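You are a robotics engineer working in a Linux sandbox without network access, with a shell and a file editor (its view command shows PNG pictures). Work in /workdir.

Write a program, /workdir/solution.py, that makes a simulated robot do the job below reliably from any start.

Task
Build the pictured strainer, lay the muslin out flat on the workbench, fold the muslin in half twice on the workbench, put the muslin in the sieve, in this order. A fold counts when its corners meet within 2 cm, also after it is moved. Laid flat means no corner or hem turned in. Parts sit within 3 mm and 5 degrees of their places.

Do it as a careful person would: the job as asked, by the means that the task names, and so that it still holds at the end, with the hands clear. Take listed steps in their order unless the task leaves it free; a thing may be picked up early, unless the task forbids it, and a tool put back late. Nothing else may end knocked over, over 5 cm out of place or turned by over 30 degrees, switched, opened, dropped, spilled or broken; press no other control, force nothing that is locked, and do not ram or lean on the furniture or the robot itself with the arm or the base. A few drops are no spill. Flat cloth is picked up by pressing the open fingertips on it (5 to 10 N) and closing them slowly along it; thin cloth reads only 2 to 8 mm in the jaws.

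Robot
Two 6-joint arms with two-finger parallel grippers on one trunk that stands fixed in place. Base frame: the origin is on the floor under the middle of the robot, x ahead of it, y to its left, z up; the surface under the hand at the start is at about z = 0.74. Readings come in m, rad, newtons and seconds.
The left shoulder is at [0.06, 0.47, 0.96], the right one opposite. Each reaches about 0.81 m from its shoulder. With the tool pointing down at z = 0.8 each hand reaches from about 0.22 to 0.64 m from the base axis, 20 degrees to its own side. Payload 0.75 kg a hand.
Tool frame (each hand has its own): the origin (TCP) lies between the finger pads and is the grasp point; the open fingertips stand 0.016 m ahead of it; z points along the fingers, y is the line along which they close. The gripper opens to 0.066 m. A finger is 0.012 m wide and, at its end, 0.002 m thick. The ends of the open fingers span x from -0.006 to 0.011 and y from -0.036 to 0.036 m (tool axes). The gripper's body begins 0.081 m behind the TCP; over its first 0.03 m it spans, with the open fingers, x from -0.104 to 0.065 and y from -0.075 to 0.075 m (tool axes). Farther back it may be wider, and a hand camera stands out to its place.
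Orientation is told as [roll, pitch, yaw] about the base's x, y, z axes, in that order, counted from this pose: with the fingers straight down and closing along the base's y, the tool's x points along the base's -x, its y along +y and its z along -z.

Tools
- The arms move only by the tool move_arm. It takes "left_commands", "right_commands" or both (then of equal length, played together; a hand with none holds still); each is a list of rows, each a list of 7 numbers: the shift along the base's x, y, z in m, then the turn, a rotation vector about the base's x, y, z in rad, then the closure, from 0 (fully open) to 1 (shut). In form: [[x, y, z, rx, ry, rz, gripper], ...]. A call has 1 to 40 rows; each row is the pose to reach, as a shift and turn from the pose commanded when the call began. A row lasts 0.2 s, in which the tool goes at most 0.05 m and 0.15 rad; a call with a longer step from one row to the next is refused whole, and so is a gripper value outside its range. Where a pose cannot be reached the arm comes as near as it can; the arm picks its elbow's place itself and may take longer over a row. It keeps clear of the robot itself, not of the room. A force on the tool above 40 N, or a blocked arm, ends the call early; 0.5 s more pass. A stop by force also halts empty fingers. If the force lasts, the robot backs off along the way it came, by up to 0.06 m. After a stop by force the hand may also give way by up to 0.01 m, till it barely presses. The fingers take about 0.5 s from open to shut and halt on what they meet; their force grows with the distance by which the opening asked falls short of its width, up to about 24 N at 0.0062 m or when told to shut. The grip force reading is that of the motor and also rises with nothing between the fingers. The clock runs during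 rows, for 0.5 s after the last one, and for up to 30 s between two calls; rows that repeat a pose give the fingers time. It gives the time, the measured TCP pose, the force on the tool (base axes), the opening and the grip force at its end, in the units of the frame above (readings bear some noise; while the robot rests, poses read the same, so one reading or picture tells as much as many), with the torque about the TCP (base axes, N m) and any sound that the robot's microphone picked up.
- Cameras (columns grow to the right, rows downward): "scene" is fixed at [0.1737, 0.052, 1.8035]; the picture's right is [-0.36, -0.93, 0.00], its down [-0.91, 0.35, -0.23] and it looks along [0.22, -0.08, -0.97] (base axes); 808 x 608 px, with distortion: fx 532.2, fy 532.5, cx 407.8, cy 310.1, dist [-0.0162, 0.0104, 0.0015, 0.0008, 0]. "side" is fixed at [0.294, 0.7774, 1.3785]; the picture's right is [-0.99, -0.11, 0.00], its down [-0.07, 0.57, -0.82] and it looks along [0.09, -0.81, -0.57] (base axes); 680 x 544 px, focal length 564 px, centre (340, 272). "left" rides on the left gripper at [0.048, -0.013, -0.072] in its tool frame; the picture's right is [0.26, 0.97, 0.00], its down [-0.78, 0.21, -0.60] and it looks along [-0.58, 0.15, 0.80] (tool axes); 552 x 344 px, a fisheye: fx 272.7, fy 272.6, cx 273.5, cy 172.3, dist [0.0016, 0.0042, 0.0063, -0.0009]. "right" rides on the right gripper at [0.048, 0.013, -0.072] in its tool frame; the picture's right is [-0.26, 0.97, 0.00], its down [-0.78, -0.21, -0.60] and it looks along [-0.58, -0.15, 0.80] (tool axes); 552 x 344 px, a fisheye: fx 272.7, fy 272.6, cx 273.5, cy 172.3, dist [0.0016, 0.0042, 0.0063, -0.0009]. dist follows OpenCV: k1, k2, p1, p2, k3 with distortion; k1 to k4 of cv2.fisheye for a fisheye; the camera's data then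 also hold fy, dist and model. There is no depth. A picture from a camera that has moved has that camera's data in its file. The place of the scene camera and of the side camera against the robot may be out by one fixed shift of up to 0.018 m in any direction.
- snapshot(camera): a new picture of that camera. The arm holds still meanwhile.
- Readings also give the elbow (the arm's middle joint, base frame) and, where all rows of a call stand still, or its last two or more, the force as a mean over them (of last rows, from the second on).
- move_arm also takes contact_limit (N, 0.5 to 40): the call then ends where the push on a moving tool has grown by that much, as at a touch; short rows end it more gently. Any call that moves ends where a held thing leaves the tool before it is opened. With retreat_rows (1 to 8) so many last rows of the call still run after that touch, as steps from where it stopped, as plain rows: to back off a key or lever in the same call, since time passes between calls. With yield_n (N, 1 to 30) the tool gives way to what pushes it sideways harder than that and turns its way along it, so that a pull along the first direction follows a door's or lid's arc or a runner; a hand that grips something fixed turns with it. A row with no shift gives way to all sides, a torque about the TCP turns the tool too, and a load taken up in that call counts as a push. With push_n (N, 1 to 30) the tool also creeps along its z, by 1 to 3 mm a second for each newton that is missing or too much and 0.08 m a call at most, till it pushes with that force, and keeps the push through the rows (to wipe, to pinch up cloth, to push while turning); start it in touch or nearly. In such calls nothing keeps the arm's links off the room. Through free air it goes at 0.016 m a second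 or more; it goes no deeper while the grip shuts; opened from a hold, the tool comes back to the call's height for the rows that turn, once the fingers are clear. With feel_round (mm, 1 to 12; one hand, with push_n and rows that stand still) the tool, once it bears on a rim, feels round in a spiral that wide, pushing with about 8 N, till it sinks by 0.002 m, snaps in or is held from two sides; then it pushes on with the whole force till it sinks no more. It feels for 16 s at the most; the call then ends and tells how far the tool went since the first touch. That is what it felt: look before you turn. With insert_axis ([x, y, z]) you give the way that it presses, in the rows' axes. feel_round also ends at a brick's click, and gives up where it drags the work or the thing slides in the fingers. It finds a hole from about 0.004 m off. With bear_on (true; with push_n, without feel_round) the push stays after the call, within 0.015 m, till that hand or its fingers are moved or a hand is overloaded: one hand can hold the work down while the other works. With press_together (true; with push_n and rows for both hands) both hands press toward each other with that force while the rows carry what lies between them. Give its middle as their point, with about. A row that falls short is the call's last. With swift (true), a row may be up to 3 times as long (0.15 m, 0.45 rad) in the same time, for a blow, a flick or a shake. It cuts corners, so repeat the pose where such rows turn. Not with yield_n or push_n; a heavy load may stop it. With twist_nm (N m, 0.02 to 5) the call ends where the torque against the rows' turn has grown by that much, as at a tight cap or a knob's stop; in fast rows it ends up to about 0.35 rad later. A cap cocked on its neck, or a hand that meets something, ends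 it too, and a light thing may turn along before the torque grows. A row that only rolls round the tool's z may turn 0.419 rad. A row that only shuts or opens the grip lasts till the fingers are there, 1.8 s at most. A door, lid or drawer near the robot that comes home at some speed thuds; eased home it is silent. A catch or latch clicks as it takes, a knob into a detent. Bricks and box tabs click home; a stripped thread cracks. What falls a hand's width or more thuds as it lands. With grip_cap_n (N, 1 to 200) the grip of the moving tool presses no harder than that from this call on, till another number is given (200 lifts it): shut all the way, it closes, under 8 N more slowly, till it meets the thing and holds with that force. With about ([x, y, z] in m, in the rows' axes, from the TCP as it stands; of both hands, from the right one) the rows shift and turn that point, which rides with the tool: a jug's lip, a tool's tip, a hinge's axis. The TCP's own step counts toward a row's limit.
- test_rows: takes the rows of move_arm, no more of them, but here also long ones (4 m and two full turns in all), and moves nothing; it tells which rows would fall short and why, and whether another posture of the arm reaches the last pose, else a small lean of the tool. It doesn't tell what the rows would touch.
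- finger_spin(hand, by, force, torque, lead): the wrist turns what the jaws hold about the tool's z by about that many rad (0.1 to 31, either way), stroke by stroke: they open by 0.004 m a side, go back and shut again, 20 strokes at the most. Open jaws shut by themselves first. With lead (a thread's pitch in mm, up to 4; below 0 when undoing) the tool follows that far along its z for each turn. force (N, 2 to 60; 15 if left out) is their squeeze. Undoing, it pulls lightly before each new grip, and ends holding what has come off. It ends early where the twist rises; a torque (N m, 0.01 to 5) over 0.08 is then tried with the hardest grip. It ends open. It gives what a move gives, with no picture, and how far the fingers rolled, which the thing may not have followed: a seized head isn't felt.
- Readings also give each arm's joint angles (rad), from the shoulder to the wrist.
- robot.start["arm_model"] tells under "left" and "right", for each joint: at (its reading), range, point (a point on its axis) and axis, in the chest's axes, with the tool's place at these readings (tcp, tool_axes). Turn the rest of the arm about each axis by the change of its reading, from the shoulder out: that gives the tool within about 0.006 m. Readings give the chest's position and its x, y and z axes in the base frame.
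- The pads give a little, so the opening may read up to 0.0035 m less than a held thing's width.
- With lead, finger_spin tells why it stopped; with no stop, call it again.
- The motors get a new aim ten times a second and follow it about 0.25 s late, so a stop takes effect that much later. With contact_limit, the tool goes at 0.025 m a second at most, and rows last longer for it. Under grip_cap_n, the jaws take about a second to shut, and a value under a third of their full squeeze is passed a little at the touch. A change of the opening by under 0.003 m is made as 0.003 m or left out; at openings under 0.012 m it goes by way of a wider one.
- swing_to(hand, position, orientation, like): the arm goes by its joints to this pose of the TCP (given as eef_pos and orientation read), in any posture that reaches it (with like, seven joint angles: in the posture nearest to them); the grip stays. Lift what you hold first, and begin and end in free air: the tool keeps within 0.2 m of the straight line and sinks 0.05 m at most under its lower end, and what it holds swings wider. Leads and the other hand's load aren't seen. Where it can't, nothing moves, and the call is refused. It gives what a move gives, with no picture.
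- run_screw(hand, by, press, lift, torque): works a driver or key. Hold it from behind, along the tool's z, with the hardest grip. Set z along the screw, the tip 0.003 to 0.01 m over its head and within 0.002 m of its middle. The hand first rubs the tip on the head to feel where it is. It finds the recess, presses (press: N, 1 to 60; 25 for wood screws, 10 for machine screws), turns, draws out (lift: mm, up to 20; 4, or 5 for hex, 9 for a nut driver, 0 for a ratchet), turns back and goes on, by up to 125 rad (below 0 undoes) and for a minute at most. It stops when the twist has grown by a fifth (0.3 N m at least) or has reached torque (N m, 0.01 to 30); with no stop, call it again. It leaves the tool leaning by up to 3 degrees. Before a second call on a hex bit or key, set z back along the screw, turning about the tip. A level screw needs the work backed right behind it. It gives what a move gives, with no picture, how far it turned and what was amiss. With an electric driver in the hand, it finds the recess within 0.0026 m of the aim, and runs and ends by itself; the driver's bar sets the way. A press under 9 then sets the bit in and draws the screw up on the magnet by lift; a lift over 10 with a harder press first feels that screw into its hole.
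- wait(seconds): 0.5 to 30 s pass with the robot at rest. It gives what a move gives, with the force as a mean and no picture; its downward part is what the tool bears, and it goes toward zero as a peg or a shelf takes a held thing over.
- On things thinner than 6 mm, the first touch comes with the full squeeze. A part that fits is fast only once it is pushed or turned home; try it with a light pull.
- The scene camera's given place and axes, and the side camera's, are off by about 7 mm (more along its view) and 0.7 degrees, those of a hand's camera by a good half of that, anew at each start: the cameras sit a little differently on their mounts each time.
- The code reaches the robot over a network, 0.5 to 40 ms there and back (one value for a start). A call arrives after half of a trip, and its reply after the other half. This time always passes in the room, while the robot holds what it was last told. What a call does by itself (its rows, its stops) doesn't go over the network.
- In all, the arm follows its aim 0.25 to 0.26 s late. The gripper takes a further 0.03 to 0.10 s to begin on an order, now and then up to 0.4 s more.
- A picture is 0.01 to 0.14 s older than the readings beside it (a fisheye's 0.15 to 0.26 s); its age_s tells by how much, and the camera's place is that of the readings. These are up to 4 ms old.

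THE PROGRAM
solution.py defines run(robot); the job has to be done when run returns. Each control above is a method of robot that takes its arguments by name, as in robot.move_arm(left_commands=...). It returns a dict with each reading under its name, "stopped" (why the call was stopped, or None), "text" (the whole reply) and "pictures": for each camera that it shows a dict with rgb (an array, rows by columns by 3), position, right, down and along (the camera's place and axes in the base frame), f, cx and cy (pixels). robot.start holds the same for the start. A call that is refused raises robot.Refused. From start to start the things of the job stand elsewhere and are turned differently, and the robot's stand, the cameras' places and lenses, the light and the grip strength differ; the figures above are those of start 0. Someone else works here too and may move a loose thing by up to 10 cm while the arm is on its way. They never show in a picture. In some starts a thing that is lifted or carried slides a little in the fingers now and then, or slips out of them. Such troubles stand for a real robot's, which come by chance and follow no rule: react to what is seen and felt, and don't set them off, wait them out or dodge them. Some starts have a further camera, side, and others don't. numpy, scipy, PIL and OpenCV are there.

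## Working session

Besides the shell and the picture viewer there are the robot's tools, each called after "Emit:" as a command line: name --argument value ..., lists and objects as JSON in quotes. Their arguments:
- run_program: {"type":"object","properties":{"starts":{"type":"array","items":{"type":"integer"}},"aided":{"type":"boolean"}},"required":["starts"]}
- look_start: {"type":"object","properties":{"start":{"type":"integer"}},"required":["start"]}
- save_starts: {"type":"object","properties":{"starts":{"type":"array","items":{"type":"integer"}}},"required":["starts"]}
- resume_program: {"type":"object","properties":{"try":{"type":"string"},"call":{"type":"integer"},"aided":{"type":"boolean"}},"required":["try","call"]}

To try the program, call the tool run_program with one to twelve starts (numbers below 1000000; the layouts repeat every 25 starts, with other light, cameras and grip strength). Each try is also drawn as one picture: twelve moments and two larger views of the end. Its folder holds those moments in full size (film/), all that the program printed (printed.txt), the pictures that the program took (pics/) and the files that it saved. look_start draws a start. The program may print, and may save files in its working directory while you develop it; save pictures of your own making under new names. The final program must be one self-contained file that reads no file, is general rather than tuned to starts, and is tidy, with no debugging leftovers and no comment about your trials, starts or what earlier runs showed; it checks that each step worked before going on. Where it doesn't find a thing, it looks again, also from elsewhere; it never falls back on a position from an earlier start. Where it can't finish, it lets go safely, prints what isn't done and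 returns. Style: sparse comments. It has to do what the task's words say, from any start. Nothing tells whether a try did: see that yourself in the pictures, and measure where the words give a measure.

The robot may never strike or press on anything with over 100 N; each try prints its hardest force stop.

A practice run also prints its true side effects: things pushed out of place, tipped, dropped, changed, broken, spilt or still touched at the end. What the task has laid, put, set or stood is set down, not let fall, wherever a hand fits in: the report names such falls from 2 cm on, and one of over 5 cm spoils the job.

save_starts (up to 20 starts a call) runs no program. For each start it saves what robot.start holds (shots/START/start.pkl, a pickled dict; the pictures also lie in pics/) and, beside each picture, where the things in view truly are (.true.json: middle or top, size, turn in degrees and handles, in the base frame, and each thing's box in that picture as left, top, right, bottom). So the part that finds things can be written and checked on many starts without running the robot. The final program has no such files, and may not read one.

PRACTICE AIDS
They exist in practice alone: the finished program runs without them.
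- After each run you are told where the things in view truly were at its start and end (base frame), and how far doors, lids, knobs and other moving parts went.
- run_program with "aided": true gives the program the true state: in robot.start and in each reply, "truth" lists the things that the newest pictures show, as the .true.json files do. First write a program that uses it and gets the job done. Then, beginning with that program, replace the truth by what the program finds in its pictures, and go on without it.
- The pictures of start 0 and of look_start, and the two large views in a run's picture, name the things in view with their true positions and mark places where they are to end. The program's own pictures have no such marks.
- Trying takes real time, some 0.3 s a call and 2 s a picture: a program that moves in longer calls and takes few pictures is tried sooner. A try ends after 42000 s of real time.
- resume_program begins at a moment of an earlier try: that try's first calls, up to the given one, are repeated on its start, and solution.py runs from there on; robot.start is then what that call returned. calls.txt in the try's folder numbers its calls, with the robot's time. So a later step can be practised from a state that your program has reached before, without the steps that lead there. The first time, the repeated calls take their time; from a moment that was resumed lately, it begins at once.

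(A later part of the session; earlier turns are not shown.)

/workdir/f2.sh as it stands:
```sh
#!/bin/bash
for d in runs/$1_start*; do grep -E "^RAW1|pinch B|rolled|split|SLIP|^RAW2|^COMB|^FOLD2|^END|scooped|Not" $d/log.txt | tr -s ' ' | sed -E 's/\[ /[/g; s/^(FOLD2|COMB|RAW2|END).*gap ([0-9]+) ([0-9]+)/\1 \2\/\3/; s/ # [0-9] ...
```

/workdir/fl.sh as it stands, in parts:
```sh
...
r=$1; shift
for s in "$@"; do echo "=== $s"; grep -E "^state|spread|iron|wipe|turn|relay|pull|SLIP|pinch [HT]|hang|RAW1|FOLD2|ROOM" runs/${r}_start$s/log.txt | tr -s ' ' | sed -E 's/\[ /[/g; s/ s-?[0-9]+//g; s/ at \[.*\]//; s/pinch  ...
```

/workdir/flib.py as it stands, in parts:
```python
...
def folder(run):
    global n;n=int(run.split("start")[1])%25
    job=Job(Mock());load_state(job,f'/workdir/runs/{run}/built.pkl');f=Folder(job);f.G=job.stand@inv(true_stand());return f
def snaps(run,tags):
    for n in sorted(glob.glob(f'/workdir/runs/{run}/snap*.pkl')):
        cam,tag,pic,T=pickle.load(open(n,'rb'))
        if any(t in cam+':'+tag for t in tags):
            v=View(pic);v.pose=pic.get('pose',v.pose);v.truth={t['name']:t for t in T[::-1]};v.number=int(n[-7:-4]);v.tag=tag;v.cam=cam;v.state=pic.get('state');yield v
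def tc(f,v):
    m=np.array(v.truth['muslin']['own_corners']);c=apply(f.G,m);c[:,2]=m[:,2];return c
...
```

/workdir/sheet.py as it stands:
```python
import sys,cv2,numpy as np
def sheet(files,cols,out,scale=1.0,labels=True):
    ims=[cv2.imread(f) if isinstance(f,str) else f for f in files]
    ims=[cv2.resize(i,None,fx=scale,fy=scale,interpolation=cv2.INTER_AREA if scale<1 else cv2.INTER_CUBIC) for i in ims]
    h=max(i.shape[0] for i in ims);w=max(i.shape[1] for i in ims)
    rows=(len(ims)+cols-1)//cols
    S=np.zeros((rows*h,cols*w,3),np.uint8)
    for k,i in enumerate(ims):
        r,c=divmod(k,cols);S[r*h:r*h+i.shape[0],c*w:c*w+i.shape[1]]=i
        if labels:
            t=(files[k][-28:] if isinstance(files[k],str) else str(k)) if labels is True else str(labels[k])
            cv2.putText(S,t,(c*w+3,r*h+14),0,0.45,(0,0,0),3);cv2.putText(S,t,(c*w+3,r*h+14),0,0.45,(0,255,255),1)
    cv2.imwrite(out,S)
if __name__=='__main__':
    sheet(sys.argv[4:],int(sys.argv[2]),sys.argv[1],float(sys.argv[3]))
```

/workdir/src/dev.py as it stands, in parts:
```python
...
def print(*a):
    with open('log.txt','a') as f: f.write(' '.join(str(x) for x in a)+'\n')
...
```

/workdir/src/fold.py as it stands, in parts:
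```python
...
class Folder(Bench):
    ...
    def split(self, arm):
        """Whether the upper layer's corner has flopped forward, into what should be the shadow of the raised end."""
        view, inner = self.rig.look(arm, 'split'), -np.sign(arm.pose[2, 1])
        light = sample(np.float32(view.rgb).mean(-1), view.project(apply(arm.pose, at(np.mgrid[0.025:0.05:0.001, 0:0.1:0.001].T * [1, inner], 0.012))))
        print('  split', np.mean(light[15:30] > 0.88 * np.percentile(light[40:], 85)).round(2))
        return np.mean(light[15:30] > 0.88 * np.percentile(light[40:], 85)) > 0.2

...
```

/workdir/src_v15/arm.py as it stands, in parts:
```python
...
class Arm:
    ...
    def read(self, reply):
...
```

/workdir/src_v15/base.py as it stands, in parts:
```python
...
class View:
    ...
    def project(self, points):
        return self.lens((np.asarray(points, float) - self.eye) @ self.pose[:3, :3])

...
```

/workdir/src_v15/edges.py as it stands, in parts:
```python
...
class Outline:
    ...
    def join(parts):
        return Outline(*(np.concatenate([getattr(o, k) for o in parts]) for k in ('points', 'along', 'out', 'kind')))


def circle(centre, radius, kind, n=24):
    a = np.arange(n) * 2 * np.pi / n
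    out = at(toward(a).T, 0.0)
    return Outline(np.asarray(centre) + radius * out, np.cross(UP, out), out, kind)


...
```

```bash
cd /workdir && ./f2.sh 083
```

```text
127: 
 @335 L [2 3] R [8 15] z [1 10 13 1]; B0 r3.0; split 0.0; [-58 -6 39] [-57 -24 26];RAW2 6/24;COMB 11/20;FOLD2 12/15; scooped 2.7 [-11 1 -36] [-16 0 -38] [-7 1 -40] [-5 -4 -36];END 11/15;
130: 
 @566 L [7 2] R [7 10] z [1 2 4 4]; SLIP folded;
 @659 L [4 5] R [3 12] z [1 7 4 8]; B0 r3.4; split 0.0; [-43 -13 43] [-52 -25 32];RAW2 59/60;COMB 12/17;Not done: folding it in half twice, putting it in the sieve (time).;
132: 
 @390 L [-18 -16] R [7 -2] z [1 1 6 1]; B0 r1.9; split 0.11; [-36 -34 35] [-16 -46 24];RAW2 24/26;COMB 23/26;FOLD2 29/30; scooped 2.2 [-23 33 -19] [-5 -2 -30] [-6 0 -41] [2 -4 -27]; scooped 2.4 [-16 3
133: 
 @583 L [-7 1] R [-9 14] z [5 7 5 1]; B0 r3.0; split 0.0; [-55 -19 40] [-43 -21 23];RAW2 24/31;COMB 15/24;FOLD2 16/18; scooped 2.5 [-13 1 -27] [2 1 -27] [2 -1 -20] [-2 -3 -30];END 22/22;
135: 
 @458 L [2 -9] R [-5 10] z [1 6 11 1]; SLIP folded;
 @742 L [-2 -10] R [7 14] z [11 5 2 2]; B0 r2.0; split 0.0; [-56 -3 44] [-51 -5 52];RAW2 18/27;Not done: folding it in half twice, putting it in the sieve (time).;
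136: 
 @389 L [5 -7] R [3 1] z [1 9 8 1]; B0 r8.0; split 0.03; [-48 1 54] [-57 -150 14]; SLIP folded;Not done: laying the muslin out flat, folding it in half twice, putting it in the sieve (time).;
137: 
 @513 L [12 -7] R [-18 13] z [2 17 13 13]; SLIP folded;
 @692 L [-15 -18] R [0 8] z [1 5 18 10]; SLIP folded;Not done: laying the muslin out flat, folding it in half twice, putting it in the sieve (time).;
139: 
 @518 L [-6 13] R [-5 8] z [7 8 2 1]; B0 r5.3; split 0.0; [-57 -23 35] [-49 -26 26];RAW2 75/77;COMB 22/25;FOLD2 29/29; scooped 2.0 [-25 7 -13] [-23 10 -33] [-13 -3 -43] [-5 -2 -35];END 31/33;
142: 
 @368 L [-4 -8] R [8 -4] z [1 9 4 1]; B0 r2.1; split 0.46; [-48 8 53] [-46 -23 16];RAW2 26/26;COMB 16/17;FOLD2 19/21; scooped 2.3 [-19 4 -36] [-5 0 -34] [-8 2 -42] [-1 -1 -29]; scooped 2.1 [-18 24 -24
143: 
 @400 L [-5 -3] R [3 18] z [1 11 12 1]; B0 r9.2; split 0.97; [-19 -28 17] [-87 -112 2]; SLIP folded;Not done: laying the muslin out flat, folding it in half twice, putting it in the sieve (time).;
146: 
 @332 L [4 3] R [-3 7] z [4 11 9 1]; B0 r1.9; split 0.18; [-42 19 40] [-60 -6 40];RAW2 19/21;COMB 17/17;FOLD2 14/14; scooped 3.2 [11 2 -17] [8 1 -24] [6 1 -30] [12 -2 -21];END 12/12;
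148: 
 @380 L [-3 -11] R [15 18] z [1 1 21 1]; SLIP folded;
 @516 L [7 3] R [-2 22] z [1 4 20 1]; B0 r3.6; split 0.0; [-57 5 47] [-45 -23 24];RAW2 17/26;COMB 9/13;FOLD2 10/12; scooped 7.5 [10 9 -24] [5 5 -45] [5 3 -46] [1 -2 -42]; scooped 2.7 [0 6 -37] [-6 6 -
```

```bash
cd /workdir; cat zv.py; cat flib.py | head -40; for s in 127 133 139 142 146 148 132; do grep -E "brink|FOLD2" runs/083_start$s/log.txt | tr -s ' ' | sed "s/^/$s /"; done
```

```text
import sys,pickle,cv2,numpy as np
from sheet import sheet
ims=[];lab=[]
for a in sys.argv[3:]:
    run,ns=a.split(':')
    for n in ns.split(','):
        cam,tag,pic,T=pickle.load(open(f'/workdir/runs/{run}/snap{int(n):03d}.pkl','rb'))
        im=pic['rgb'][40:260,170:370,::-1].astype(float);g=cv2.GaussianBlur(im,(0,0),.6);g=255*(g/255)**.7;im=np.uint8(np.clip(g+1.5*(g-cv2.GaussianBlur(g,(0,0),8)),0,255))
        ims.append(im);lab.append(f'{run[:3]} {n} {tag}')
sheet(ims,int(sys.argv[1]),'/workdir/v/a.png',float(sys.argv[2]),lab)
# offline Folder from a run's built.pkl
import sys,os,pickle,glob,json,numpy as np
P=print
from sheet import sheet
_src=open('/workdir/mock.py').read()
exec(open('/workdir/solution.py').read().replace('def run(robot)','def run_(robot)'))
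exec(_src[_src.index('class Mock'):_src.index('robot=Mock()')])
print=P
def folder(run):
    global n;n=int(run.split("start")[1])%25
    job=Job(Mock());load_state(job,f'/workdir/runs/{run}/built.pkl');f=Folder(job);f.G=job.stand@inv(true_stand());return f
def snaps(run,tags):
    for n in sorted(glob.glob(f'/workdir/runs/{run}/snap*.pkl')):
        cam,tag,pic,T=pickle.load(open(n,'rb'))
        if any(t in cam+':'+tag for t in tags):
            v=View(pic);v.pose=pic.get('pose',v.pose);v.truth={t['name']:t for t in T[::-1]};v.number=int(n[-7:-4]);v.tag=tag;v.cam=cam;v.state=pic.get('state');yield v
def tc(f,v):
    m=np.array(v.truth['muslin']['own_corners']);c=apply(f.G,m);c[:,2]=m[:,2];return c
def sync(f,v):
    s=v.truth.get('drip stand') or v.truth.get('sieve')
    if s and 'centre' in s: f.job.stand=f.G@level([*s['centre'][:2],np.radians(s['yaw']+90)],BOARD)
127 FOLD2 426 [ 9 -116] [2 2] [-3 -5] [ 0 -10] z [ 1 3 3 12] gap 12 15 # 140
127  brink 3 # 143
133 FOLD2 682 [ 17 -95] [-9 -7] [ -3 -15] [-2 -9] z [ 3 1 5 17] gap 16 18 # 160
133  brink 6 # 163
139 FOLD2 609 [ 26 -103] [-13 14] [-28 8] [-23 -3] z [2 1 5 4] gap 29 29 # 156
139  brink 3 # 159
142 FOLD2 466 [-17 -99] [ -5 -10] [-7 -3] [ -2 -19] z [1 5 6 9] gap 19 21 # 139
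142  brink 3 # 142
142  brink 3 # 150
142  brink 6 # 157
142  brink 2 # 164
146 FOLD2 429 [ -16 -107] [-2 8] [-2 11] [ 2 -2] z [3 2 2 6] gap 14 14 # 131
146  brink -2 # 134
148 FOLD2 612 [ -21 -105] [ 0 10] [-2 9] [5 7] z [1 1 1 9] gap 10 12 # 171
148  brink 2 # 174
148  brink -8 # 181
132 FOLD2 486 [ 18 -100] [-11 -17] [-15 -10] [ -9 -28] z [1 3 5 9] gap 29 30 # 140
132  brink 8 # 143
132  brink 5 # 150
132  brink 3 # 158
132  brink 4 # 166
```

```bash
cd /workdir && cat sheet.py && cat > tv.py <<'E'
# tv.py cols scale RUN:n,n : hand/scene view zoomed round the true tips, raw and marked
from flib import *
ims=[];lab=[]
for a in sys.argv[3:]:
    run,ns=a.split(':');f=folder(run)
    for v in snaps(run,[':']):
        if str(v.number) not in ns.split(',') and v.tag not in ns.split(','): continue
        if 'muslin' not in v.truth: continue
        c=tc(f,v);px=v.project(c);m=np.median(px,0).astype(int);h=70 if v.cam!='scene' else 30
        im=cv2.getRectSubPix(np.ascontiguousarray(v.rgb[...,::-1]),(2*h,2*h),(float(m[0]),float(m[1])));k=420/(2*h)
        im=cv2.resize(im,None,fx=k,fy=k,interpolation=cv2.INTER_CUBIC)
        for p,z in zip(px,c[:,2]): cv2.circle(im,tuple(((p-m+h)*k).astype(int).tolist()),2,(0,0,255),-1)
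        ims.append(im);lab.append(f'{run[9:]} {v.number} {v.tag}')
sheet(ims,int(sys.argv[1]),'/workdir/v/a.png',float(sys.argv[2]),lab)
E
python3 tv.py 4 1 083_start127:143 083_start133:163 083_start139:159 083_start142:142 083_start146:134 083_start148:174,181 083_start132:143
```

```text
import sys,cv2,numpy as np
def sheet(files,cols,out,scale=1.0,labels=True):
    ims=[cv2.imread(f) if isinstance(f,str) else f for f in files]
    ims=[cv2.resize(i,None,fx=scale,fy=scale,interpolation=cv2.INTER_AREA if scale<1 else cv2.INTER_CUBIC) for i in ims]
    h=max(i.shape[0] for i in ims);w=max(i.shape[1] for i in ims)
    rows=(len(ims)+cols-1)//cols
    S=np.zeros((rows*h,cols*w,3),np.uint8)
    for k,i in enumerate(ims):
        r,c=divmod(k,cols);S[r*h:r*h+i.shape[0],c*w:c*w+i.shape[1]]=i
        if labels:
            t=(files[k][-28:] if isinstance(files[k],str) else str(k)) if labels is True else str(labels[k])
            cv2.putText(S,t,(c*w+3,r*h+14),0,0.45,(0,0,0),3);cv2.putText(S,t,(c*w+3,r*h+14),0,0.45,(0,255,255),1)
    cv2.imwrite(out,S)
if __name__=='__main__':
    sheet(sys.argv[4:],int(sys.argv[2]),sys.argv[1],float(sys.argv[3]))
```

View /workdir/v/a.png

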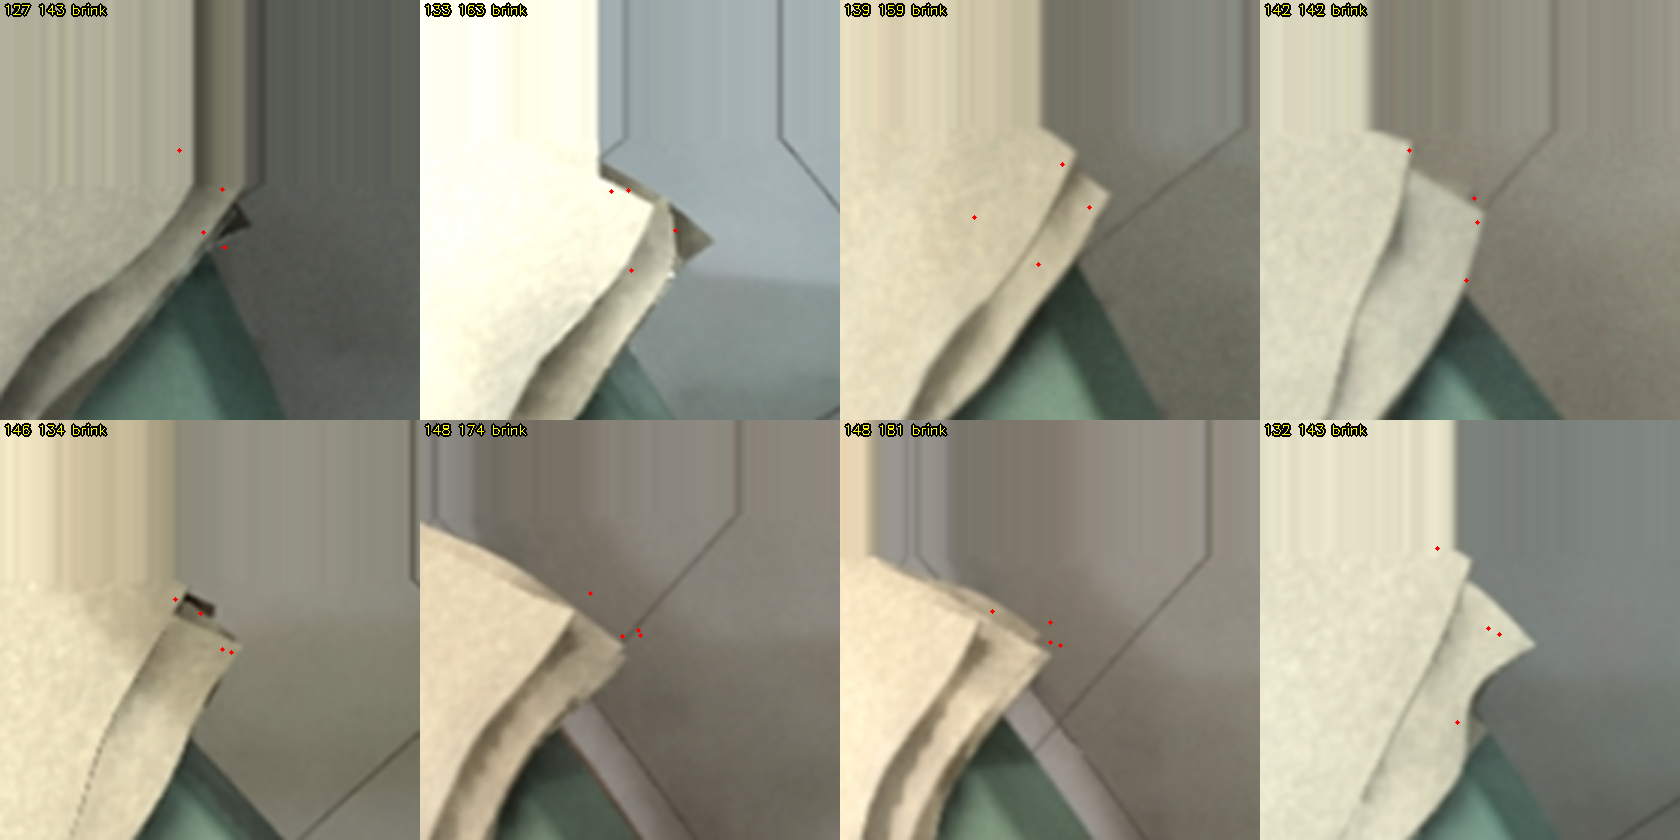

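```bash
cd /workdir && for s in 127 146 133 142 139 132; do echo "== $s"; grep -B12 -m1 "^RAW1" runs/083_start$s/log.txt | grep -E "^state|pinch|half|land|held|RAW1" | tail -8 | tr -s ' ' | sed -E 's/\[ /[/g'; grep -E "folded|stub|RAW2|COMB|WIPED|FOLD2" runs/083_start$s/log.txt | head -7 | tr -s ' '| sed -E 's/\[ /[/g'; done
```

```text
== 127
 half [2 0] lead [-15 -1] w -22 off [1 3 2 -3] # 97
 half [2 0] lead [-5 2] w -14 off [2 4 2 -2] # 98
 land [1 0] [-3 -11]
 half [2 0] lead [-18 2] w -24 off [1 4 2 -3] # 105
 half [1 0] lead [-4 -1] w -8 off [1 4 1 -1] # 106
 land [2 0] [-7 0]
 held l [-11 11 -8] [3 11 8] r [-23 -8 -12] [2 8 11]
RAW1 335 L [2 3] R [8 15] z [1 10 13 1] # 113
 folded [2 2 2 3] [2 0 0 0]
 stub [1 -7]
RAW2 360 [10 -13] [1 4] [-2 3] [-5 2] z [1 4 7 24] gap 6 24 # 131
COMB 384 [16 -120] [-1 1] [-2 -6] [-1 -10] z [1 2 3 18] gap 11 20 # 134
WIPED 411 [26 -118] [0 1] [-5 -4] [-4 -8] z [1 2 2 12] gap 10 14 # 137
FOLD2 426 [9 -116] [2 2] [-3 -5] [0 -10] z [1 3 3 12] gap 12 15 # 140
 folded [-1 -2 1 7] [0 0 0 2]
== 146
state 273 0.84 49/39z1 60/65z12 5/5z1 9/11z1 at [25 43] # 90
state 297 0.97 4/5z1 6/3z5 3/3z1 5/4z1 at [-7 -16] # 91
 pinch H0 l1.9 t20 s-5 r1.6 t16 s5 # 95
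 half [2 0] lead [-5 13] w -19 off [2 4 6 -5] # 96
 half [1 0] lead [-1 6] w -8 off [3 4 5 -3] # 97
 land [0 0] [-1 -5]
 held l [-19 14 -5] [-2 25 1] r [-18 -14 -11] [3 -1 16]
RAW1 332 L [4 3] R [-3 7] z [4 11 9 1] # 104
 folded [-3 1 2 4] [2 0 0 0]
 stub [2 -6]
RAW2 359 [6 -9] [2 5] [9 11] [1 -6] z [3 7 3 12] gap 19 21 # 122
COMB 384 [-16 -110] [-1 7] [-2 11] [5 -4] z [3 3 3 4] gap 17 17 # 125
WIPED 413 [-3 -105] [-1 7] [-2 11] [2 -5] z [3 3 2 5] gap 16 17 # 128
FOLD2 429 [-16 -107] [-2 8] [-2 11] [2 -2] z [3 2 2 6] gap 14 14 # 131
 folded [7 -1 -3 0] [3 0 0 0]
== 133
 half [0 14] lead [-22 -7] w -30 off [-11 -1 1 -1] # 117
 half [0 0] lead [-12 6] w -28 off [1 5 1 -1] # 118
 land [1 6] [-7 -6]
 half [0 0] lead [-2 23] w -30 off [1 5 1 -2] # 125
 half [0 0] lead [-12 3] w -16 off [1 4 0 0] # 126
 land [2 2] [-1 0]
 held l [-17 17 -5] [2 13 21] r [-20 -16 -12] [2 7 22]
RAW1 583 L [-7 1] R [-9 14] z [5 7 5 1] # 133
 folded [0 5 4 6] [3 6 0 0]
 stub [1 -3]
RAW2 610 [-1 -15] [-9 2] [-9 -1] [5 -18] z [5 7 15 27] gap 24 31 # 151
COMB 636 [22 -103] [-10 -9] [-4 -14] [3 -8] z [4 2 10 22] gap 15 24 # 154
WIPED 665 [31 -100] [-10 -9] [-3 -14] [-3 -6] z [4 1 4 16] gap 15 17 # 157
FOLD2 682 [17 -95] [-9 -7] [-3 -15] [-2 -9] z [3 1 5 17] gap 16 18 # 160
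 folded [-2 -1 1 1] [1 0 7 4]
== 142
 half [7 0] lead [0 16] w -15 off [16 3 0 2] # 96
 half [5 0] lead [0 8] w -3 off [15 3 -1 2] # 97
 land [2 3] [-5 -11]
 half [8 0] lead [0 17] w -16 off [11 4 -1 1] # 104
 half [7 0] lead [2 5] w -2 off [12 3 -2 3] # 105
 land [1 1] [-2 -2]
 held l [-13 17 -10] [2 10 4] r [-21 -9 -12] [1 -13 1]
RAW1 368 L [-4 -8] R [8 -4] z [1 9 4 1] # 112
 folded [4 -1 5 -5] [8 4 0 0]
 stub [2 -11]
RAW2 394 [15 -8] [-13 -8] [3 13] [6 -1] z [1 8 13 11] gap 26 26 # 130
COMB 421 [-17 -98] [-4 -16] [-7 0] [0 -13] z [1 7 9 12] gap 16 17 # 133
WIPED 450 [-7 -98] [-6 -16] [-8 0] [-2 -14] z [1 6 7 10] gap 17 18 # 136
FOLD2 466 [-17 -99] [-5 -10] [-7 -3] [-2 -19] z [1 5 6 9] gap 19 21 # 139
 folded [2 -4 3 -1] [3 0 1 3]
== 139
state 475 0.95 9/1z14 10/8z1 8/5z1 4/12z8 at [9 -2] # 115
 pinch H0 l1.5 t23 s-5 r2.0 t17 s5 # 119
 half [32 4] lead [-15 15] w -19 off [19 -1 5 1] # 120
 half [37 1] lead [-4 -8] w 10 off [18 -1 3 2] # 121
 half [0 2] lead [-4 -4] w 7 off [20 -1 2 2] # 122
 land [0 0] [0 -1]
 held l [-3 13 -2] [-3 21 9] r [-14 -11 -12] [3 2 17]
RAW1 518 L [-6 13] R [-5 8] z [7 8 2 1] # 129
 folded [-1 3 5 5] [5 0 0 0]
 stub [1 -7]
RAW2 542 [19 -1] [-4 14] [-10 21] [-2 -54] z [8 10 21 5] gap 75 77 # 147
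COMB 567 [25 -97] [-12 9] [-22 4] [-16 -8] z [7 6 19 12] gap 22 25 # 150
WIPED 593 [40 -100] [-14 12] [-27 5] [-22 -4] z [2 1 7 6] gap 27 28 # 153
FOLD2 609 [26 -103] [-13 14] [-28 8] [-23 -3] z [2 1 5 4] gap 29 29 # 156
 folded [7 -5 1 16] [4 0 0 12]
== 132
state 331 0.84 30/25z7 66/72z7 6/4z1 8/7z8 at [3 17] # 99
state 354 0.96 3/4z7 9/8z9 6/6z1 8/6z8 at [-12 -26] # 100
 pinch H0 l1.9 t10 s-5 r1.9 t14 s5 # 104
 half [2 8] lead [15 30] w -26 off [4 7 3 -5] # 105
 half [2 2] lead [-5 3] w -21 off [4 6 3 -4] # 106
 land [3 3] [-3 -5]
 held l [-15 21 -19] [2 9 0] r [-21 -14 -10] [0 -14 0]
RAW1 390 L [-18 -16] R [7 -2] z [1 1 6 1] # 113
 folded [5 -1 0 4] [13 4 6 0]
 stub [3 -10]
RAW2 416 [9 -25] [-22 -9] [-12 3] [-8 -9] z [1 6 24 20] gap 24 26 # 131
COMB 441 [14 -106] [-10 -21] [-13 -10] [-3 -23] z [1 4 9 12] gap 23 26 # 134
WIPED 470 [24 -103] [-12 -19] [-16 -10] [-8 -24] z [1 3 6 10] gap 25 27 # 137
FOLD2 486 [18 -100] [-11 -17] [-15 -10] [-9 -28] z [1 3 5 9] gap 29 30 # 140
 folded [3 -8 1 9] [4 0 0 5]
```

```bash
cd /workdir && cat st.py && python3 st.py 4 1.3 083_start133:raw1,fold2 083_start139:raw1,fold2 083_start142:raw1,fold2 083_start132:raw1,fold2
```

```text
# st.py cols scale RUN:n,n|tag,.. ... : bench-frame plan views of scene snaps with true corners
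from flib import *
ims=[];lab=[]
for arg in sys.argv[3:]:
    run,ns=arg.split(':');f=folder(run)
    tags=[t for t in ns.split(',') if not t.isdigit()];nums=[int(t) for t in ns.split(',') if t.isdigit()]
    for v in snaps(run,['scene:']):
        if v.number not in nums and v.tag not in tags: continue
        u,w=np.mgrid[.16:-.28:-.001,-.08:-.56:-.001];im=sample(v.rgb,v.project(at(f.world(np.stack([u,w],-1)),BENCH+.003)))[...,::-1].copy()
        g=im.astype(float);im=np.uint8(np.clip(g+2.0*(g-cv2.GaussianBlur(g,(0,0),6)),0,255)*.9)
        if 'muslin' in v.truth:
            for c in tc(f,v):
                a,b=f.local(c[:2]);cv2.circle(im,(int((-.08-b)*1000),int((.16-a)*1000)),3,(0,0,255),-1)
        ims.append(im);lab.append(f'{run[9:]} {v.number} {v.tag}')
sheet(ims,int(sys.argv[1]),'/workdir/v/a.png',float(sys.argv[2]),lab)
```

View /workdir/v/a.png

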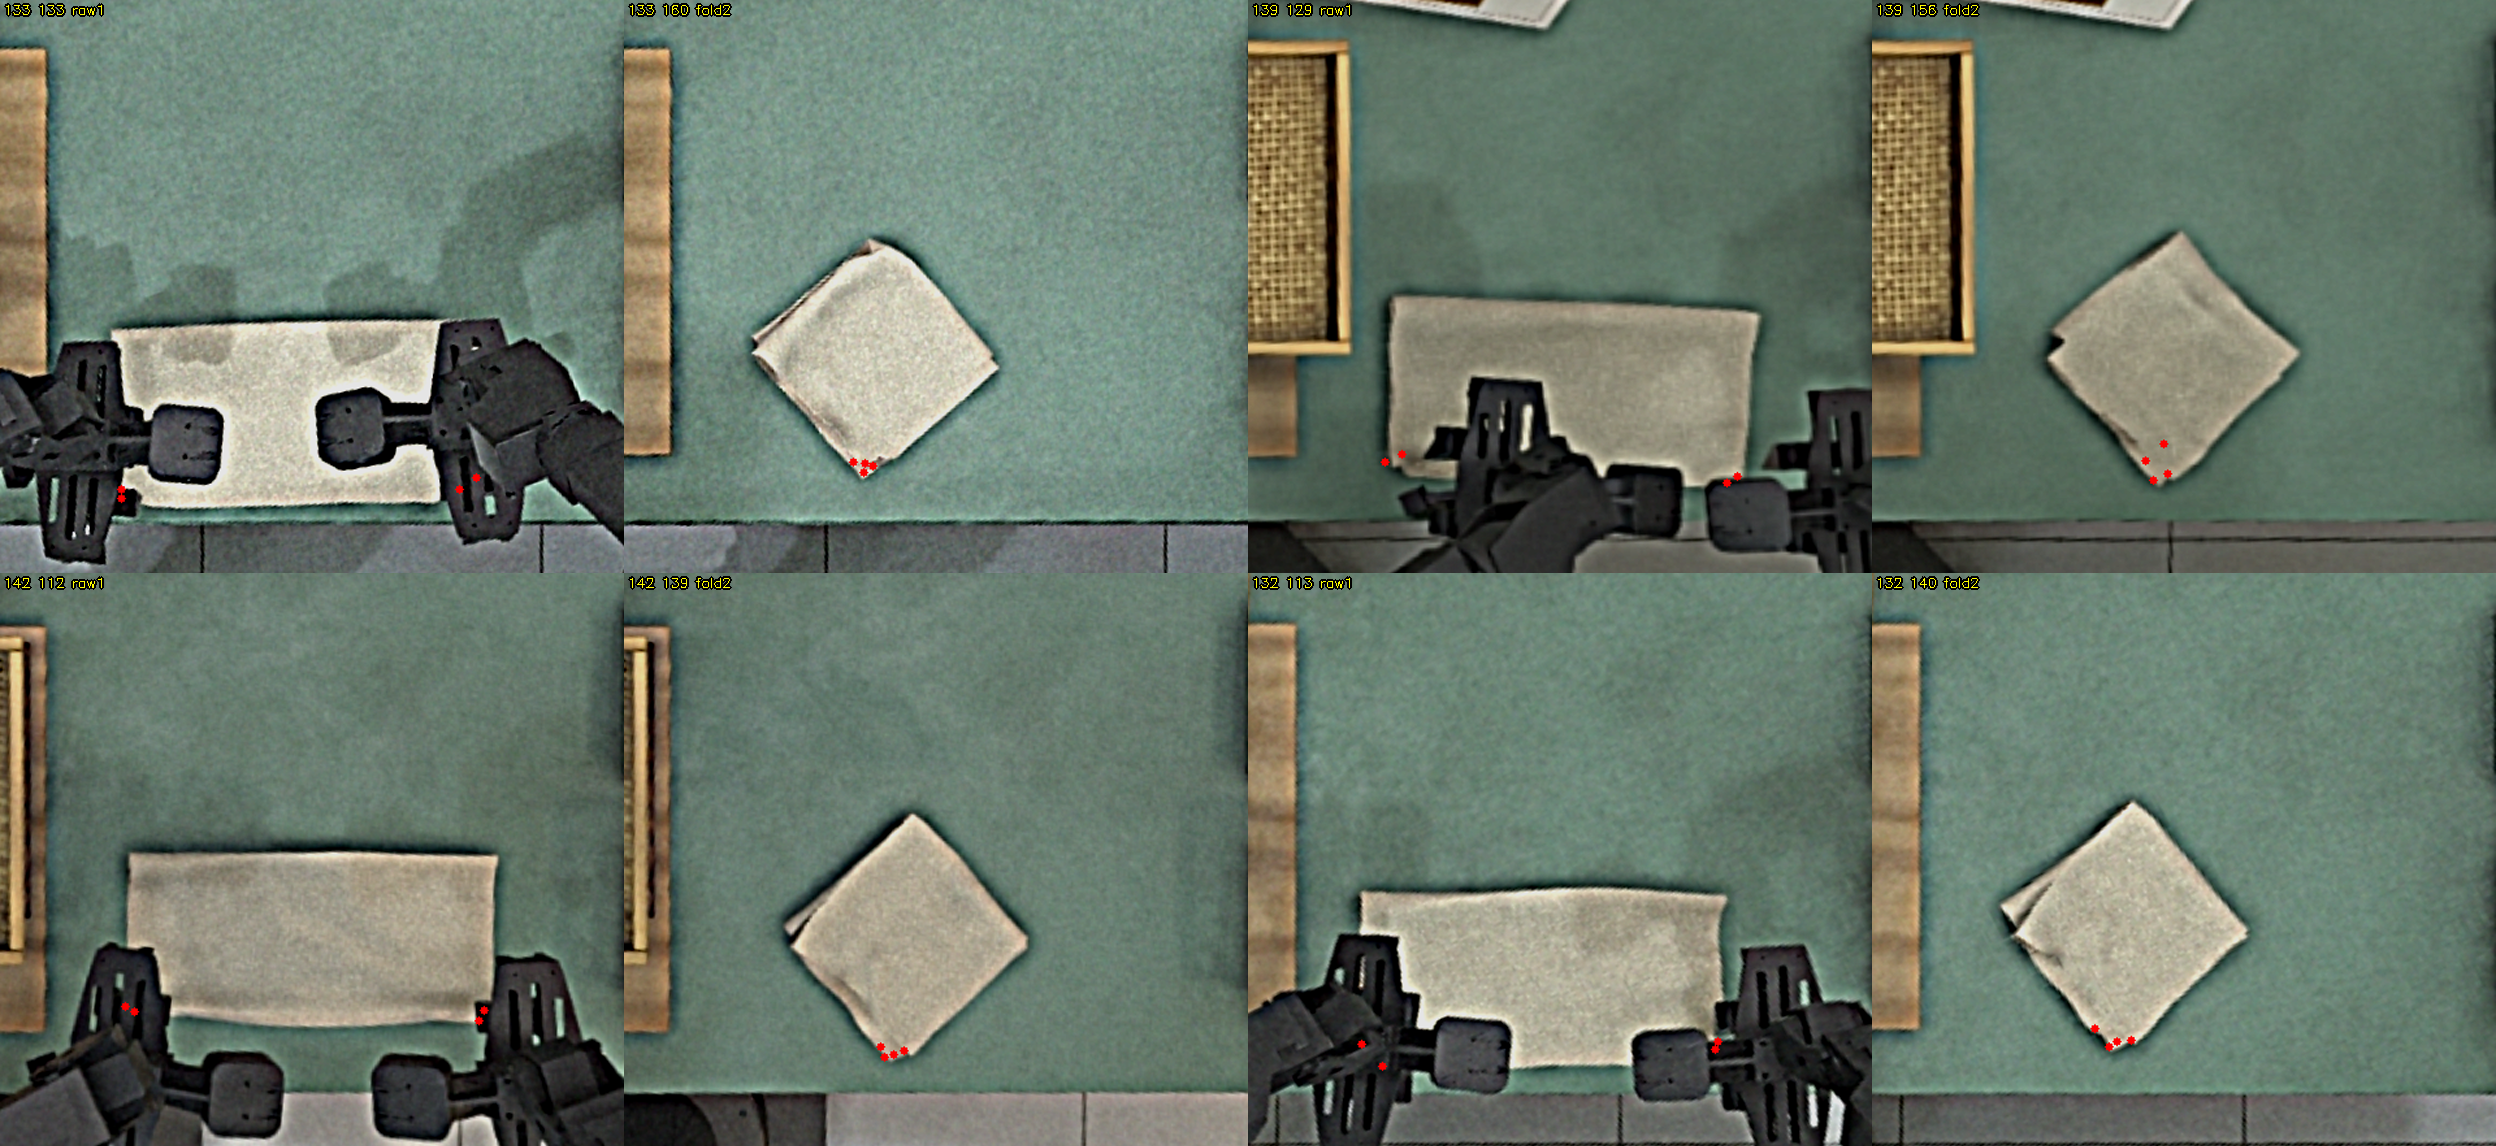

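```bash
cd /workdir && cat > t95.py <<'E'
import glob,re,sys,numpy as np
def nums(s): return [int(x) for x in re.findall(r'-?\d+',s)]
rows=[]
for d in sorted(glob.glob('runs/0[78]*_start*')):
    if d[5:8] not in sys.argv[1:]: continue
    cur={}
    try: L=open(d+'/log.txt').read().split('\n')
    except: continue
    half=None
    for l in L:
        s=l.strip()
        if s.startswith('half'): half=nums(s)
        if s.startswith('RAW1'): cur=dict(run=d[5:8]+'_'+d.split('start')[1],half=half,raw1=nums(s[4:]));rows.append(cur)
        if s.startswith('folded') and cur: cur.setdefault('packet' if 'fold2' in cur else 'strip',nums(s))
        if s.startswith('pinch B'): cur.setdefault('w',[]).append(float(s.split()[2][1:]))
        if s.startswith('RAW2'): cur['raw2']=nums(s[4:])
        if s.startswith('FOLD2'): cur['fold2']=nums(s[5:])
        if s.startswith('END'): cur['end']=nums(s)
f=lambda x:','.join(map(str,x))
for r in sorted((r for r in rows if 'fold2' in r),key=lambda r:r['fold2'][-3]):
    t=np.array(r['fold2'][3:9]).reshape(3,2);ab=np.round(t@np.array([[1,1],[-1,1]])/2**.5).astype(int)
    print(r['run'],'G',r['fold2'][-3],r.get('end',['-']*3)[-3],'ab',' '.join(f(x) for x in ab),'| half',f(r['half'][:2]),'off',f(r['half'][5:9]),'| r1',f(r['raw1'][1:5]),'| strip',f(r['strip'][:4]),f(r['strip'][4:6]),'| w',f(r['w']),'r2',r['raw2'][-3],'| pk',f(r.get('packet',[])[:4]),f(r.get('packet',[])[4:]))
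E
python3 t95.py 077 078 079 083
```

```text
078_113 G 3 3 ab 3,1 1,3 3,0 | half 3,7 off 3,6,4,-3 | r1 -5,-9,23,14 | strip -4,2,2,1 0,0 | w 2.2 r2 26 | pk -1,1,0,-4 0,0,0,0
078_115 G 4 7 ab -1,1 -4,-2 0,-1 | half 0,0 off 0,4,0,1 | r1 13,-1,6,4 | strip -5,2,4,0 0,0 | w 2.2 r2 10 | pk -1,-2,-2,1 0,0,0,0
077_52 G 6 9 ab 4,-1 1,-6 1,-4 | half 1,5 off 0,-1,6,-5 | r1 7,-12,3,2 | strip -1,-4,6,-4 7,3 | w 3.0 r2 12 | pk 4,5,4,6 0,0,0,0,5,6,4,5
077_62 G 7 5 ab -1,3 1,5 3,7 | half 0,0 off 1,4,-2,0 | r1 9,-2,-6,1 | strip 0,1,4,2 0,0 | w 3.1 r2 11 | pk 6,2,3,4 0,0,0,0,4,3,3,5
079_113 G 7 - ab 4,4 4,-1 6,-1 | half 0,0 off 1,1,5,-2 | r1 11,-13,-4,8 | strip -2,-4,2,5 0,0 | w 2.4 r2 78 | pk  
078_119 G 8 23 ab -1,-5 0,-6 7,-3 | half 1,0 off 2,5,2,-2 | r1 -3,4,-8,15 | strip -3,-4,1,-4 0,0 | w 2.9 r2 15 | pk 1,1,-2,-4 0,0,1,0
077_60 G 9 20 ab -2,-2 4,-2 6,-6 | half 0,0 off 6,1,-1,-1 | r1 -7,-4,2,10 | strip 4,0,6,-4 0,0 | w 2.2 r2 43 | pk 5,6,4,8 2,0,0,0,9,4,5,5
078_109 G 9 6 ab 3,1 -3,8 4,9 | half 2,0 off 5,1,6,4 | r1 10,-17,3,-3 | strip 1,1,3,-1 0,0 | w 3.0 r2 19 | pk 0,-1,-1,1 0,0,0,0
083_148 G 10 13 ab -7,7 -8,5 -1,8 | half 7,0 off -3,2,-5,-1 | r1 7,3,-2,22 | strip 1,0,1,-9 0,6 | w 3.6 r2 17 | pk 3,1,0,-4 0,0,0,0
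079_30 G 12 - ab -1,-1 -5,-2 6,-8 | half 2,1 off 2,6,2,-5 | r1 -7,-6,1,2 | strip 1,0,-3,5 1,1 | w 2.2 r2 60 | pk  
083_127 G 12 11 ab 0,3 1,-6 7,-7 | half 1,0 off 1,4,1,-1 | r1 2,3,8,15 | strip 2,2,2,3 2,0 | w 3.0 r2 6 | pk -1,-2,1,7 0,0,0,2
078_100 G 13 12 ab 1,13 -4,9 3,6 | half 0,4 off -1,3,-1,-2 | r1 23,-3,1,11 | strip -1,5,3,4 0,6 | w 3.1 r2 23 | pk 1,1,-2,0 0,0,0,0
083_146 G 14 12 ab -7,4 -9,6 3,0 | half 1,0 off 3,4,5,-3 | r1 4,3,-3,7 | strip -3,1,2,4 2,0 | w 1.9 r2 19 | pk 7,-1,-3,0 3,0,0,0
078_103 G 15 15 ab -1,-1 -7,4 6,-3 | half 4,0 off 8,-1,-2,1 | r1 -1,-3,5,0 | strip -2,3,1,-3 1,0 | w 2.0 r2 16 | pk 4,-1,-2,-1 4,0,0,0
078_106 G 16 18 ab 6,14 0,1 4,1 | half 0,1 off 5,4,5,0 | r1 15,-3,-7,2 | strip 0,0,5,4 4,0 | w 4.9 r2 16 | pk 1,0,2,1 1,0,0,1
079_54 G 16 - ab 1,-4 -9,4 5,-4 | half 1,0 off 1,4,-1,0 | r1 -12,-10,10,8 | strip 3,2,2,3 2,4 | w 2.4 r2 19 | pk  
083_133 G 16 22 ab -1,-11 8,-13 5,-8 | half 0,0 off 1,4,0,0 | r1 -7,1,-9,14 | strip 0,5,4,6 3,6 | w 3.0 r2 24 | pk -2,-1,1,1 1,0,7,4
078_122 G 17 - ab -1,-7 -14,-3 0,-13 | half 0,0 off 4,2,3,-1 | r1 -9,-3,8,4 | strip 0,-1,2,-3 1,0 | w 2.0 r2 60 | pk 14,-2,-1,0 7,5,0,4
078_120 G 18 26 ab -6,15 -4,4 1,-1 | half 7,3 off 2,0,4,-4 | r1 8,6,4,12 | strip -6,1,3,7 4,0 | w 3.1 r2 13 | pk 3,-1,-2,3 2,0,0,0
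079_52 G 19 - ab 9,12 6,-7 15,-1 | half 2,7 off -2,0,6,-2 | r1 10,-8,-7,7 | strip -4,-7,2,-7 0,7 | w 3.0 r2 19 | pk  
083_142 G 19 184 ab 4,-11 -3,-7 12,-15 | half 7,0 off 12,3,-2,3 | r1 -4,-8,8,-4 | strip 4,-1,5,-5 8,4 | w 2.1 r2 26 | pk 2,-4,3,-1 3,0,1,3
079_39 G 20 - ab 1,-4 14,7 17,-10 | half 10,1 off 8,-3,4,-3 | r1 -10,-3,11,5 | strip 6,1,0,7 3,5 | w 2.3 r2 25 | pk  
079_27 G 23 - ab 3,0 3,6 23,0 | half 2,2 off -2,2,3,1 | r1 0,-12,3,4 | strip -2,5,1,-8 0,0 | w 2.3 r2 21 | pk  
077_57 G 24 17 ab 1,-2 11,19 -2,4 | half 2,0 off 3,0,6,-5 | r1 -10,-3,7,14 | strip 0,2,7,-2 0,0 | w 2.0 r2 41 | pk 0,4,7,6 0,0,0,0,3,2,3,3
077_51 G 27 260 ab 2,-19 12,2 6,8 | half 2,0 off 14,2,2,3 | r1 -14,6,-21,27 | strip 6,-2,8,-16 8,12 | w 2.8 r2 39 | pk 11,-2,7,19 2,0,3,8,7,2,6,13
077_54 G 28 56 ab 6,-16 -4,11 0,11 | half 7,0 off 1,0,7,-4 | r1 1,-9,0,13 | strip 2,8,9,-12 0,18 | w 3.2 r2 43 | pk 10,7,2,19 8,5,0,4,12,8,2,17
079_36 G 29 - ab 9,-16 -5,-2 14,-24 | half 32,0 off 11,-2,-3,0 | r1 -20,-4,23,7 | strip 0,1,9,1 10,0 | w 2.3 r2 34 | pk  
083_132 G 29 - ab 4,-20 -4,-18 13,-26 | half 2,2 off 4,6,3,-4 | r1 -18,-16,7,-2 | strip 5,-1,0,4 13,4 | w 1.9 r2 24 | pk 3,-8,1,9 4,0,0,5
083_139 G 29 31 ab -19,1 -25,-14 -14,-18 | half 0,2 off 20,-1,2,2 | r1 -6,13,-5,8 | strip -1,3,5,5 5,0 | w 5.3 r2 75 | pk 7,-5,1,16 4,0,0,12
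077_56 G 36 45 ab -3,-21 -4,5 7,13 | half 0,0 off 2,6,0,2 | r1 -9,-9,-4,8 | strip 5,5,7,-9 2,15 | w 1.5,1.9 r2 35 | pk 14,11,5,22 7,10,0,7,9,13,3,11
077_59 G 38 - ab 25,-29 8,-4 21,-23 | half 0,0 off 3,1,6,-4 | r1 -34,-37,16,-10 | strip 10,-6,8,-2 17,11 | w 2.2 r2 54 | pk 12,-11,-2,13 19,0,0,0,33,3,6,6
077_66 G 45 190 ab -14,16 24,-7 10,16 | half 14,0 off 6,6,6,-4 | r1 25,-4,0,48 | strip 3,-1,6,4 0,15 | w 2.2 r2 47 | pk 19,2,4,14 18,1,3,0,10,5,5,2
078_101 G 59 60 ab -7,0 21,52 -1,6 | half 3,0 off 5,-1,1,-6 | r1 -7,7,-10,15 | strip 3,7,-6,-6 0,2 | w 2.3 r2 51 | pk 1,0,2,4 0,0,0,1
077_50 G 74 - ab 1,4 4,21 61,-25 | half 0,0 off 4,5,5,0 | r1 18,-3,10,7 | strip 8,4,6,3 0,1 | w 1.8 r2 143 | pk 33,22,12,1 16,16,0,0,4,4,5,2
```

```bash
cd /workdir && for s in 136 143 139; do grep -A8 -m1 "pinch B" runs/083_start$s/log.txt | tr -s ' ' | sed -E 's/\[ /[/g' | sed "s/^/$s/"; grep -B3 -m1 "pinch B" runs/083_start$s/log.txt | head -3| tr -s ' '; done; grep -h STOP runs/083_start*/log.txt | cut -c1-110
```

```text
136 pinch B0 r8.0 t52 s0 # 108
136 raised 1.9 tilt 0.84 [-46 28 49] [-48 -64 6] # 110
136 raised 1.9 tilt 0.84 [-46 27 43] [-41 -123 5] # 112
136 split 0.03
136 rolled 1.9 tilt 0.01 [-48 1 54] [-57 -150 14] # 115
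136 left behind 0.87 0.12
136 folded [-8 6 -35 3] [0 6 9 0]
136 SLIP folded
136FAIL Slip() [('work', 2580), ('second_fold', 2380), ('folded', 2366)]
 held l [-21 10 -8] [ 1 -3 12] r [ -6 -11 -10] [10 -8 9]
RAW1 389 L [ 5 -7] R [3 1] z [1 9 8 1] # 105
 folded [1 2 3 3] [0 0 0 0]
143 pinch B0 r9.2 t56 s0 # 132
143 raised 9.0 tilt 0.84 [-37 -30 25] [-61 -57 1] # 134
143 raised 1.9 tilt 0.85 [-15 -23 23] [-62 -114 7] # 136
143 split 0.97
143 rolled 1.9 tilt 0.01 [-19 -28 17] [-87 -112 2] # 139
143 left behind 0.33 0.67
143 folded [-35 -9 -12 -4] [0 16 32 3]
143 SLIP folded
143FAIL Slip() [('work', 2580), ('second_fold', 2380), ('folded', 2366)]
 held l [-16 16 -14] [ 2 16 4] r [-20 -14 -11] [-3 11 3]
RAW1 400 L [-5 -3] R [ 3 18] z [ 1 11 12 1] # 129
 folded [-1 -8 4 -2] [0 0 7 5]
139 pinch B0 r5.3 t58 s0 # 132
139 raised 3.3 tilt 0.83 [-58 -11 59] [-55 -13 59] # 134
139 raised 3.3 tilt 0.84 [-60 -11 56] [-57 -11 56] # 136
139 split 0.0
139 rolled 3.1 tilt 0.0 [-57 -23 35] [-49 -26 26] # 139
139 left behind 0.0 1.0
139 stub [1 -7]
139 held2 3.1 tilt -0.01 [-56 -25 25] [-48 -27 14] # 146
139RAW2 542 [19 -1] [-4 14] [-10 21] [-2 -54] z [8 10 21 5] gap 75 77 # 147
 held l [-3 13 -2] [-3 21 9] r [-14 -11 -12] [ 3 2 17]
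RAW1 518 L [-6 13] R [-5 8] z [7 8 2 1] # 129
 folded [-1 3 5 5] [5 0 0 0]
   STOP 400.0 stroke<pinch<take<second_fol in row 7 (right hand): the force on the tool
   STOP 270.6 stroke<pinch<take<take_edge< in row 10 (left hand): the force on the tool
   STOP 520.8 stroke<pinch<take<take_edge< in row 2 (right hand): the held thing left t
   STOP 594.8 stroke<pinch<take<second_fol in row 7 (right hand): the force on the tool
   STOP 384.7 stroke<pinch<take<take_edge< in row 2 (right hand): the held thing left t
   STOP 398.6 stroke<pinch<take<take_edge< in row 7 (right hand): the force on the tool
   STOP 484.9 stroke<pinch<take<take_edge< in row 2 (left hand): the held thing left th
   STOP 638.1 stroke<pinch<take<take_edge< in row 2 (right hand): the held thing left t
   STOP 219.1 stroke<pinch<take<take_edge< in row 14 (right hand): the force on the too
   STOP 226.8 stroke<pinch<take<take_edge< in row 13 (right hand): the force on the too
   STOP 234.5 stroke<pinch<take<take_edge< in row 9 (right hand): the force on the tool
   STOP 235.6 stroke<pinch<take<take_edge< in row 3 (right hand): the force on the tool
   STOP 236.7 stroke<pinch<take<take_edge< in row 2 (right hand): the force on the tool
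   STOP 429.6 stroke<pinch<take<take_edge< in row 7 (right hand): the held thing left t
   STOP 474.6 stroke<pinch<take<take_edge< in row 9 (left hand): the held thing left th
   STOP 585.2 stroke<pinch<take<take_edge< in row 9 (left hand): the held thing left th
   STOP 538.2 stroke<pinch<take<take_edge< in row 2 (right hand): the held thing left t
   STOP 545.2 stroke<pinch<take<take_edge< in row 7 (right hand): the held thing left t
   STOP 585.2 stroke<pinch<take<take_edge< in row 9 (right hand): the held thing left t
   STOP 714.8 stroke<pinch<take<take_edge< in row 10 (left hand): the held thing left t
   STOP 200.6 mount_sieve<sieve<work<_run_ in row 5 (left hand): the held thing left th
   STOP 551.3 stroke<pinch<take<take_edge< in row 8 (right hand): the held thing left t
   STOP 552.7 stroke<pinch<take<take_edge< in row 2 (left hand): the held thing left th
   STOP 395.4 stroke<pinch<take<take_edge< in row 7 (right hand): the held thing left t
   STOP 526.5 stroke<pinch<take<second_fol in row 8 (right hand): the force on the tool
```

```bash
cd /workdir && python3 - <<'E'
import sys;sys.argv=['x']
from flib import *
ims=[];lab=[]
for s in (136,143,139,127):
    run=f'083_start{s}';vs=list(snaps(run,['right:']));k=[i for i,v in enumerate(vs) if v.tag=='raised'][0]
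    for v in vs[k-2:k+2]:
        ims.append(np.ascontiguousarray(v.rgb[0:300,110:440,::-1]));lab.append(f'{s} {v.number} {v.tag}')
sheet(ims,4,'v/a.png',1.2,lab)
E
```

```text
(no output)
```

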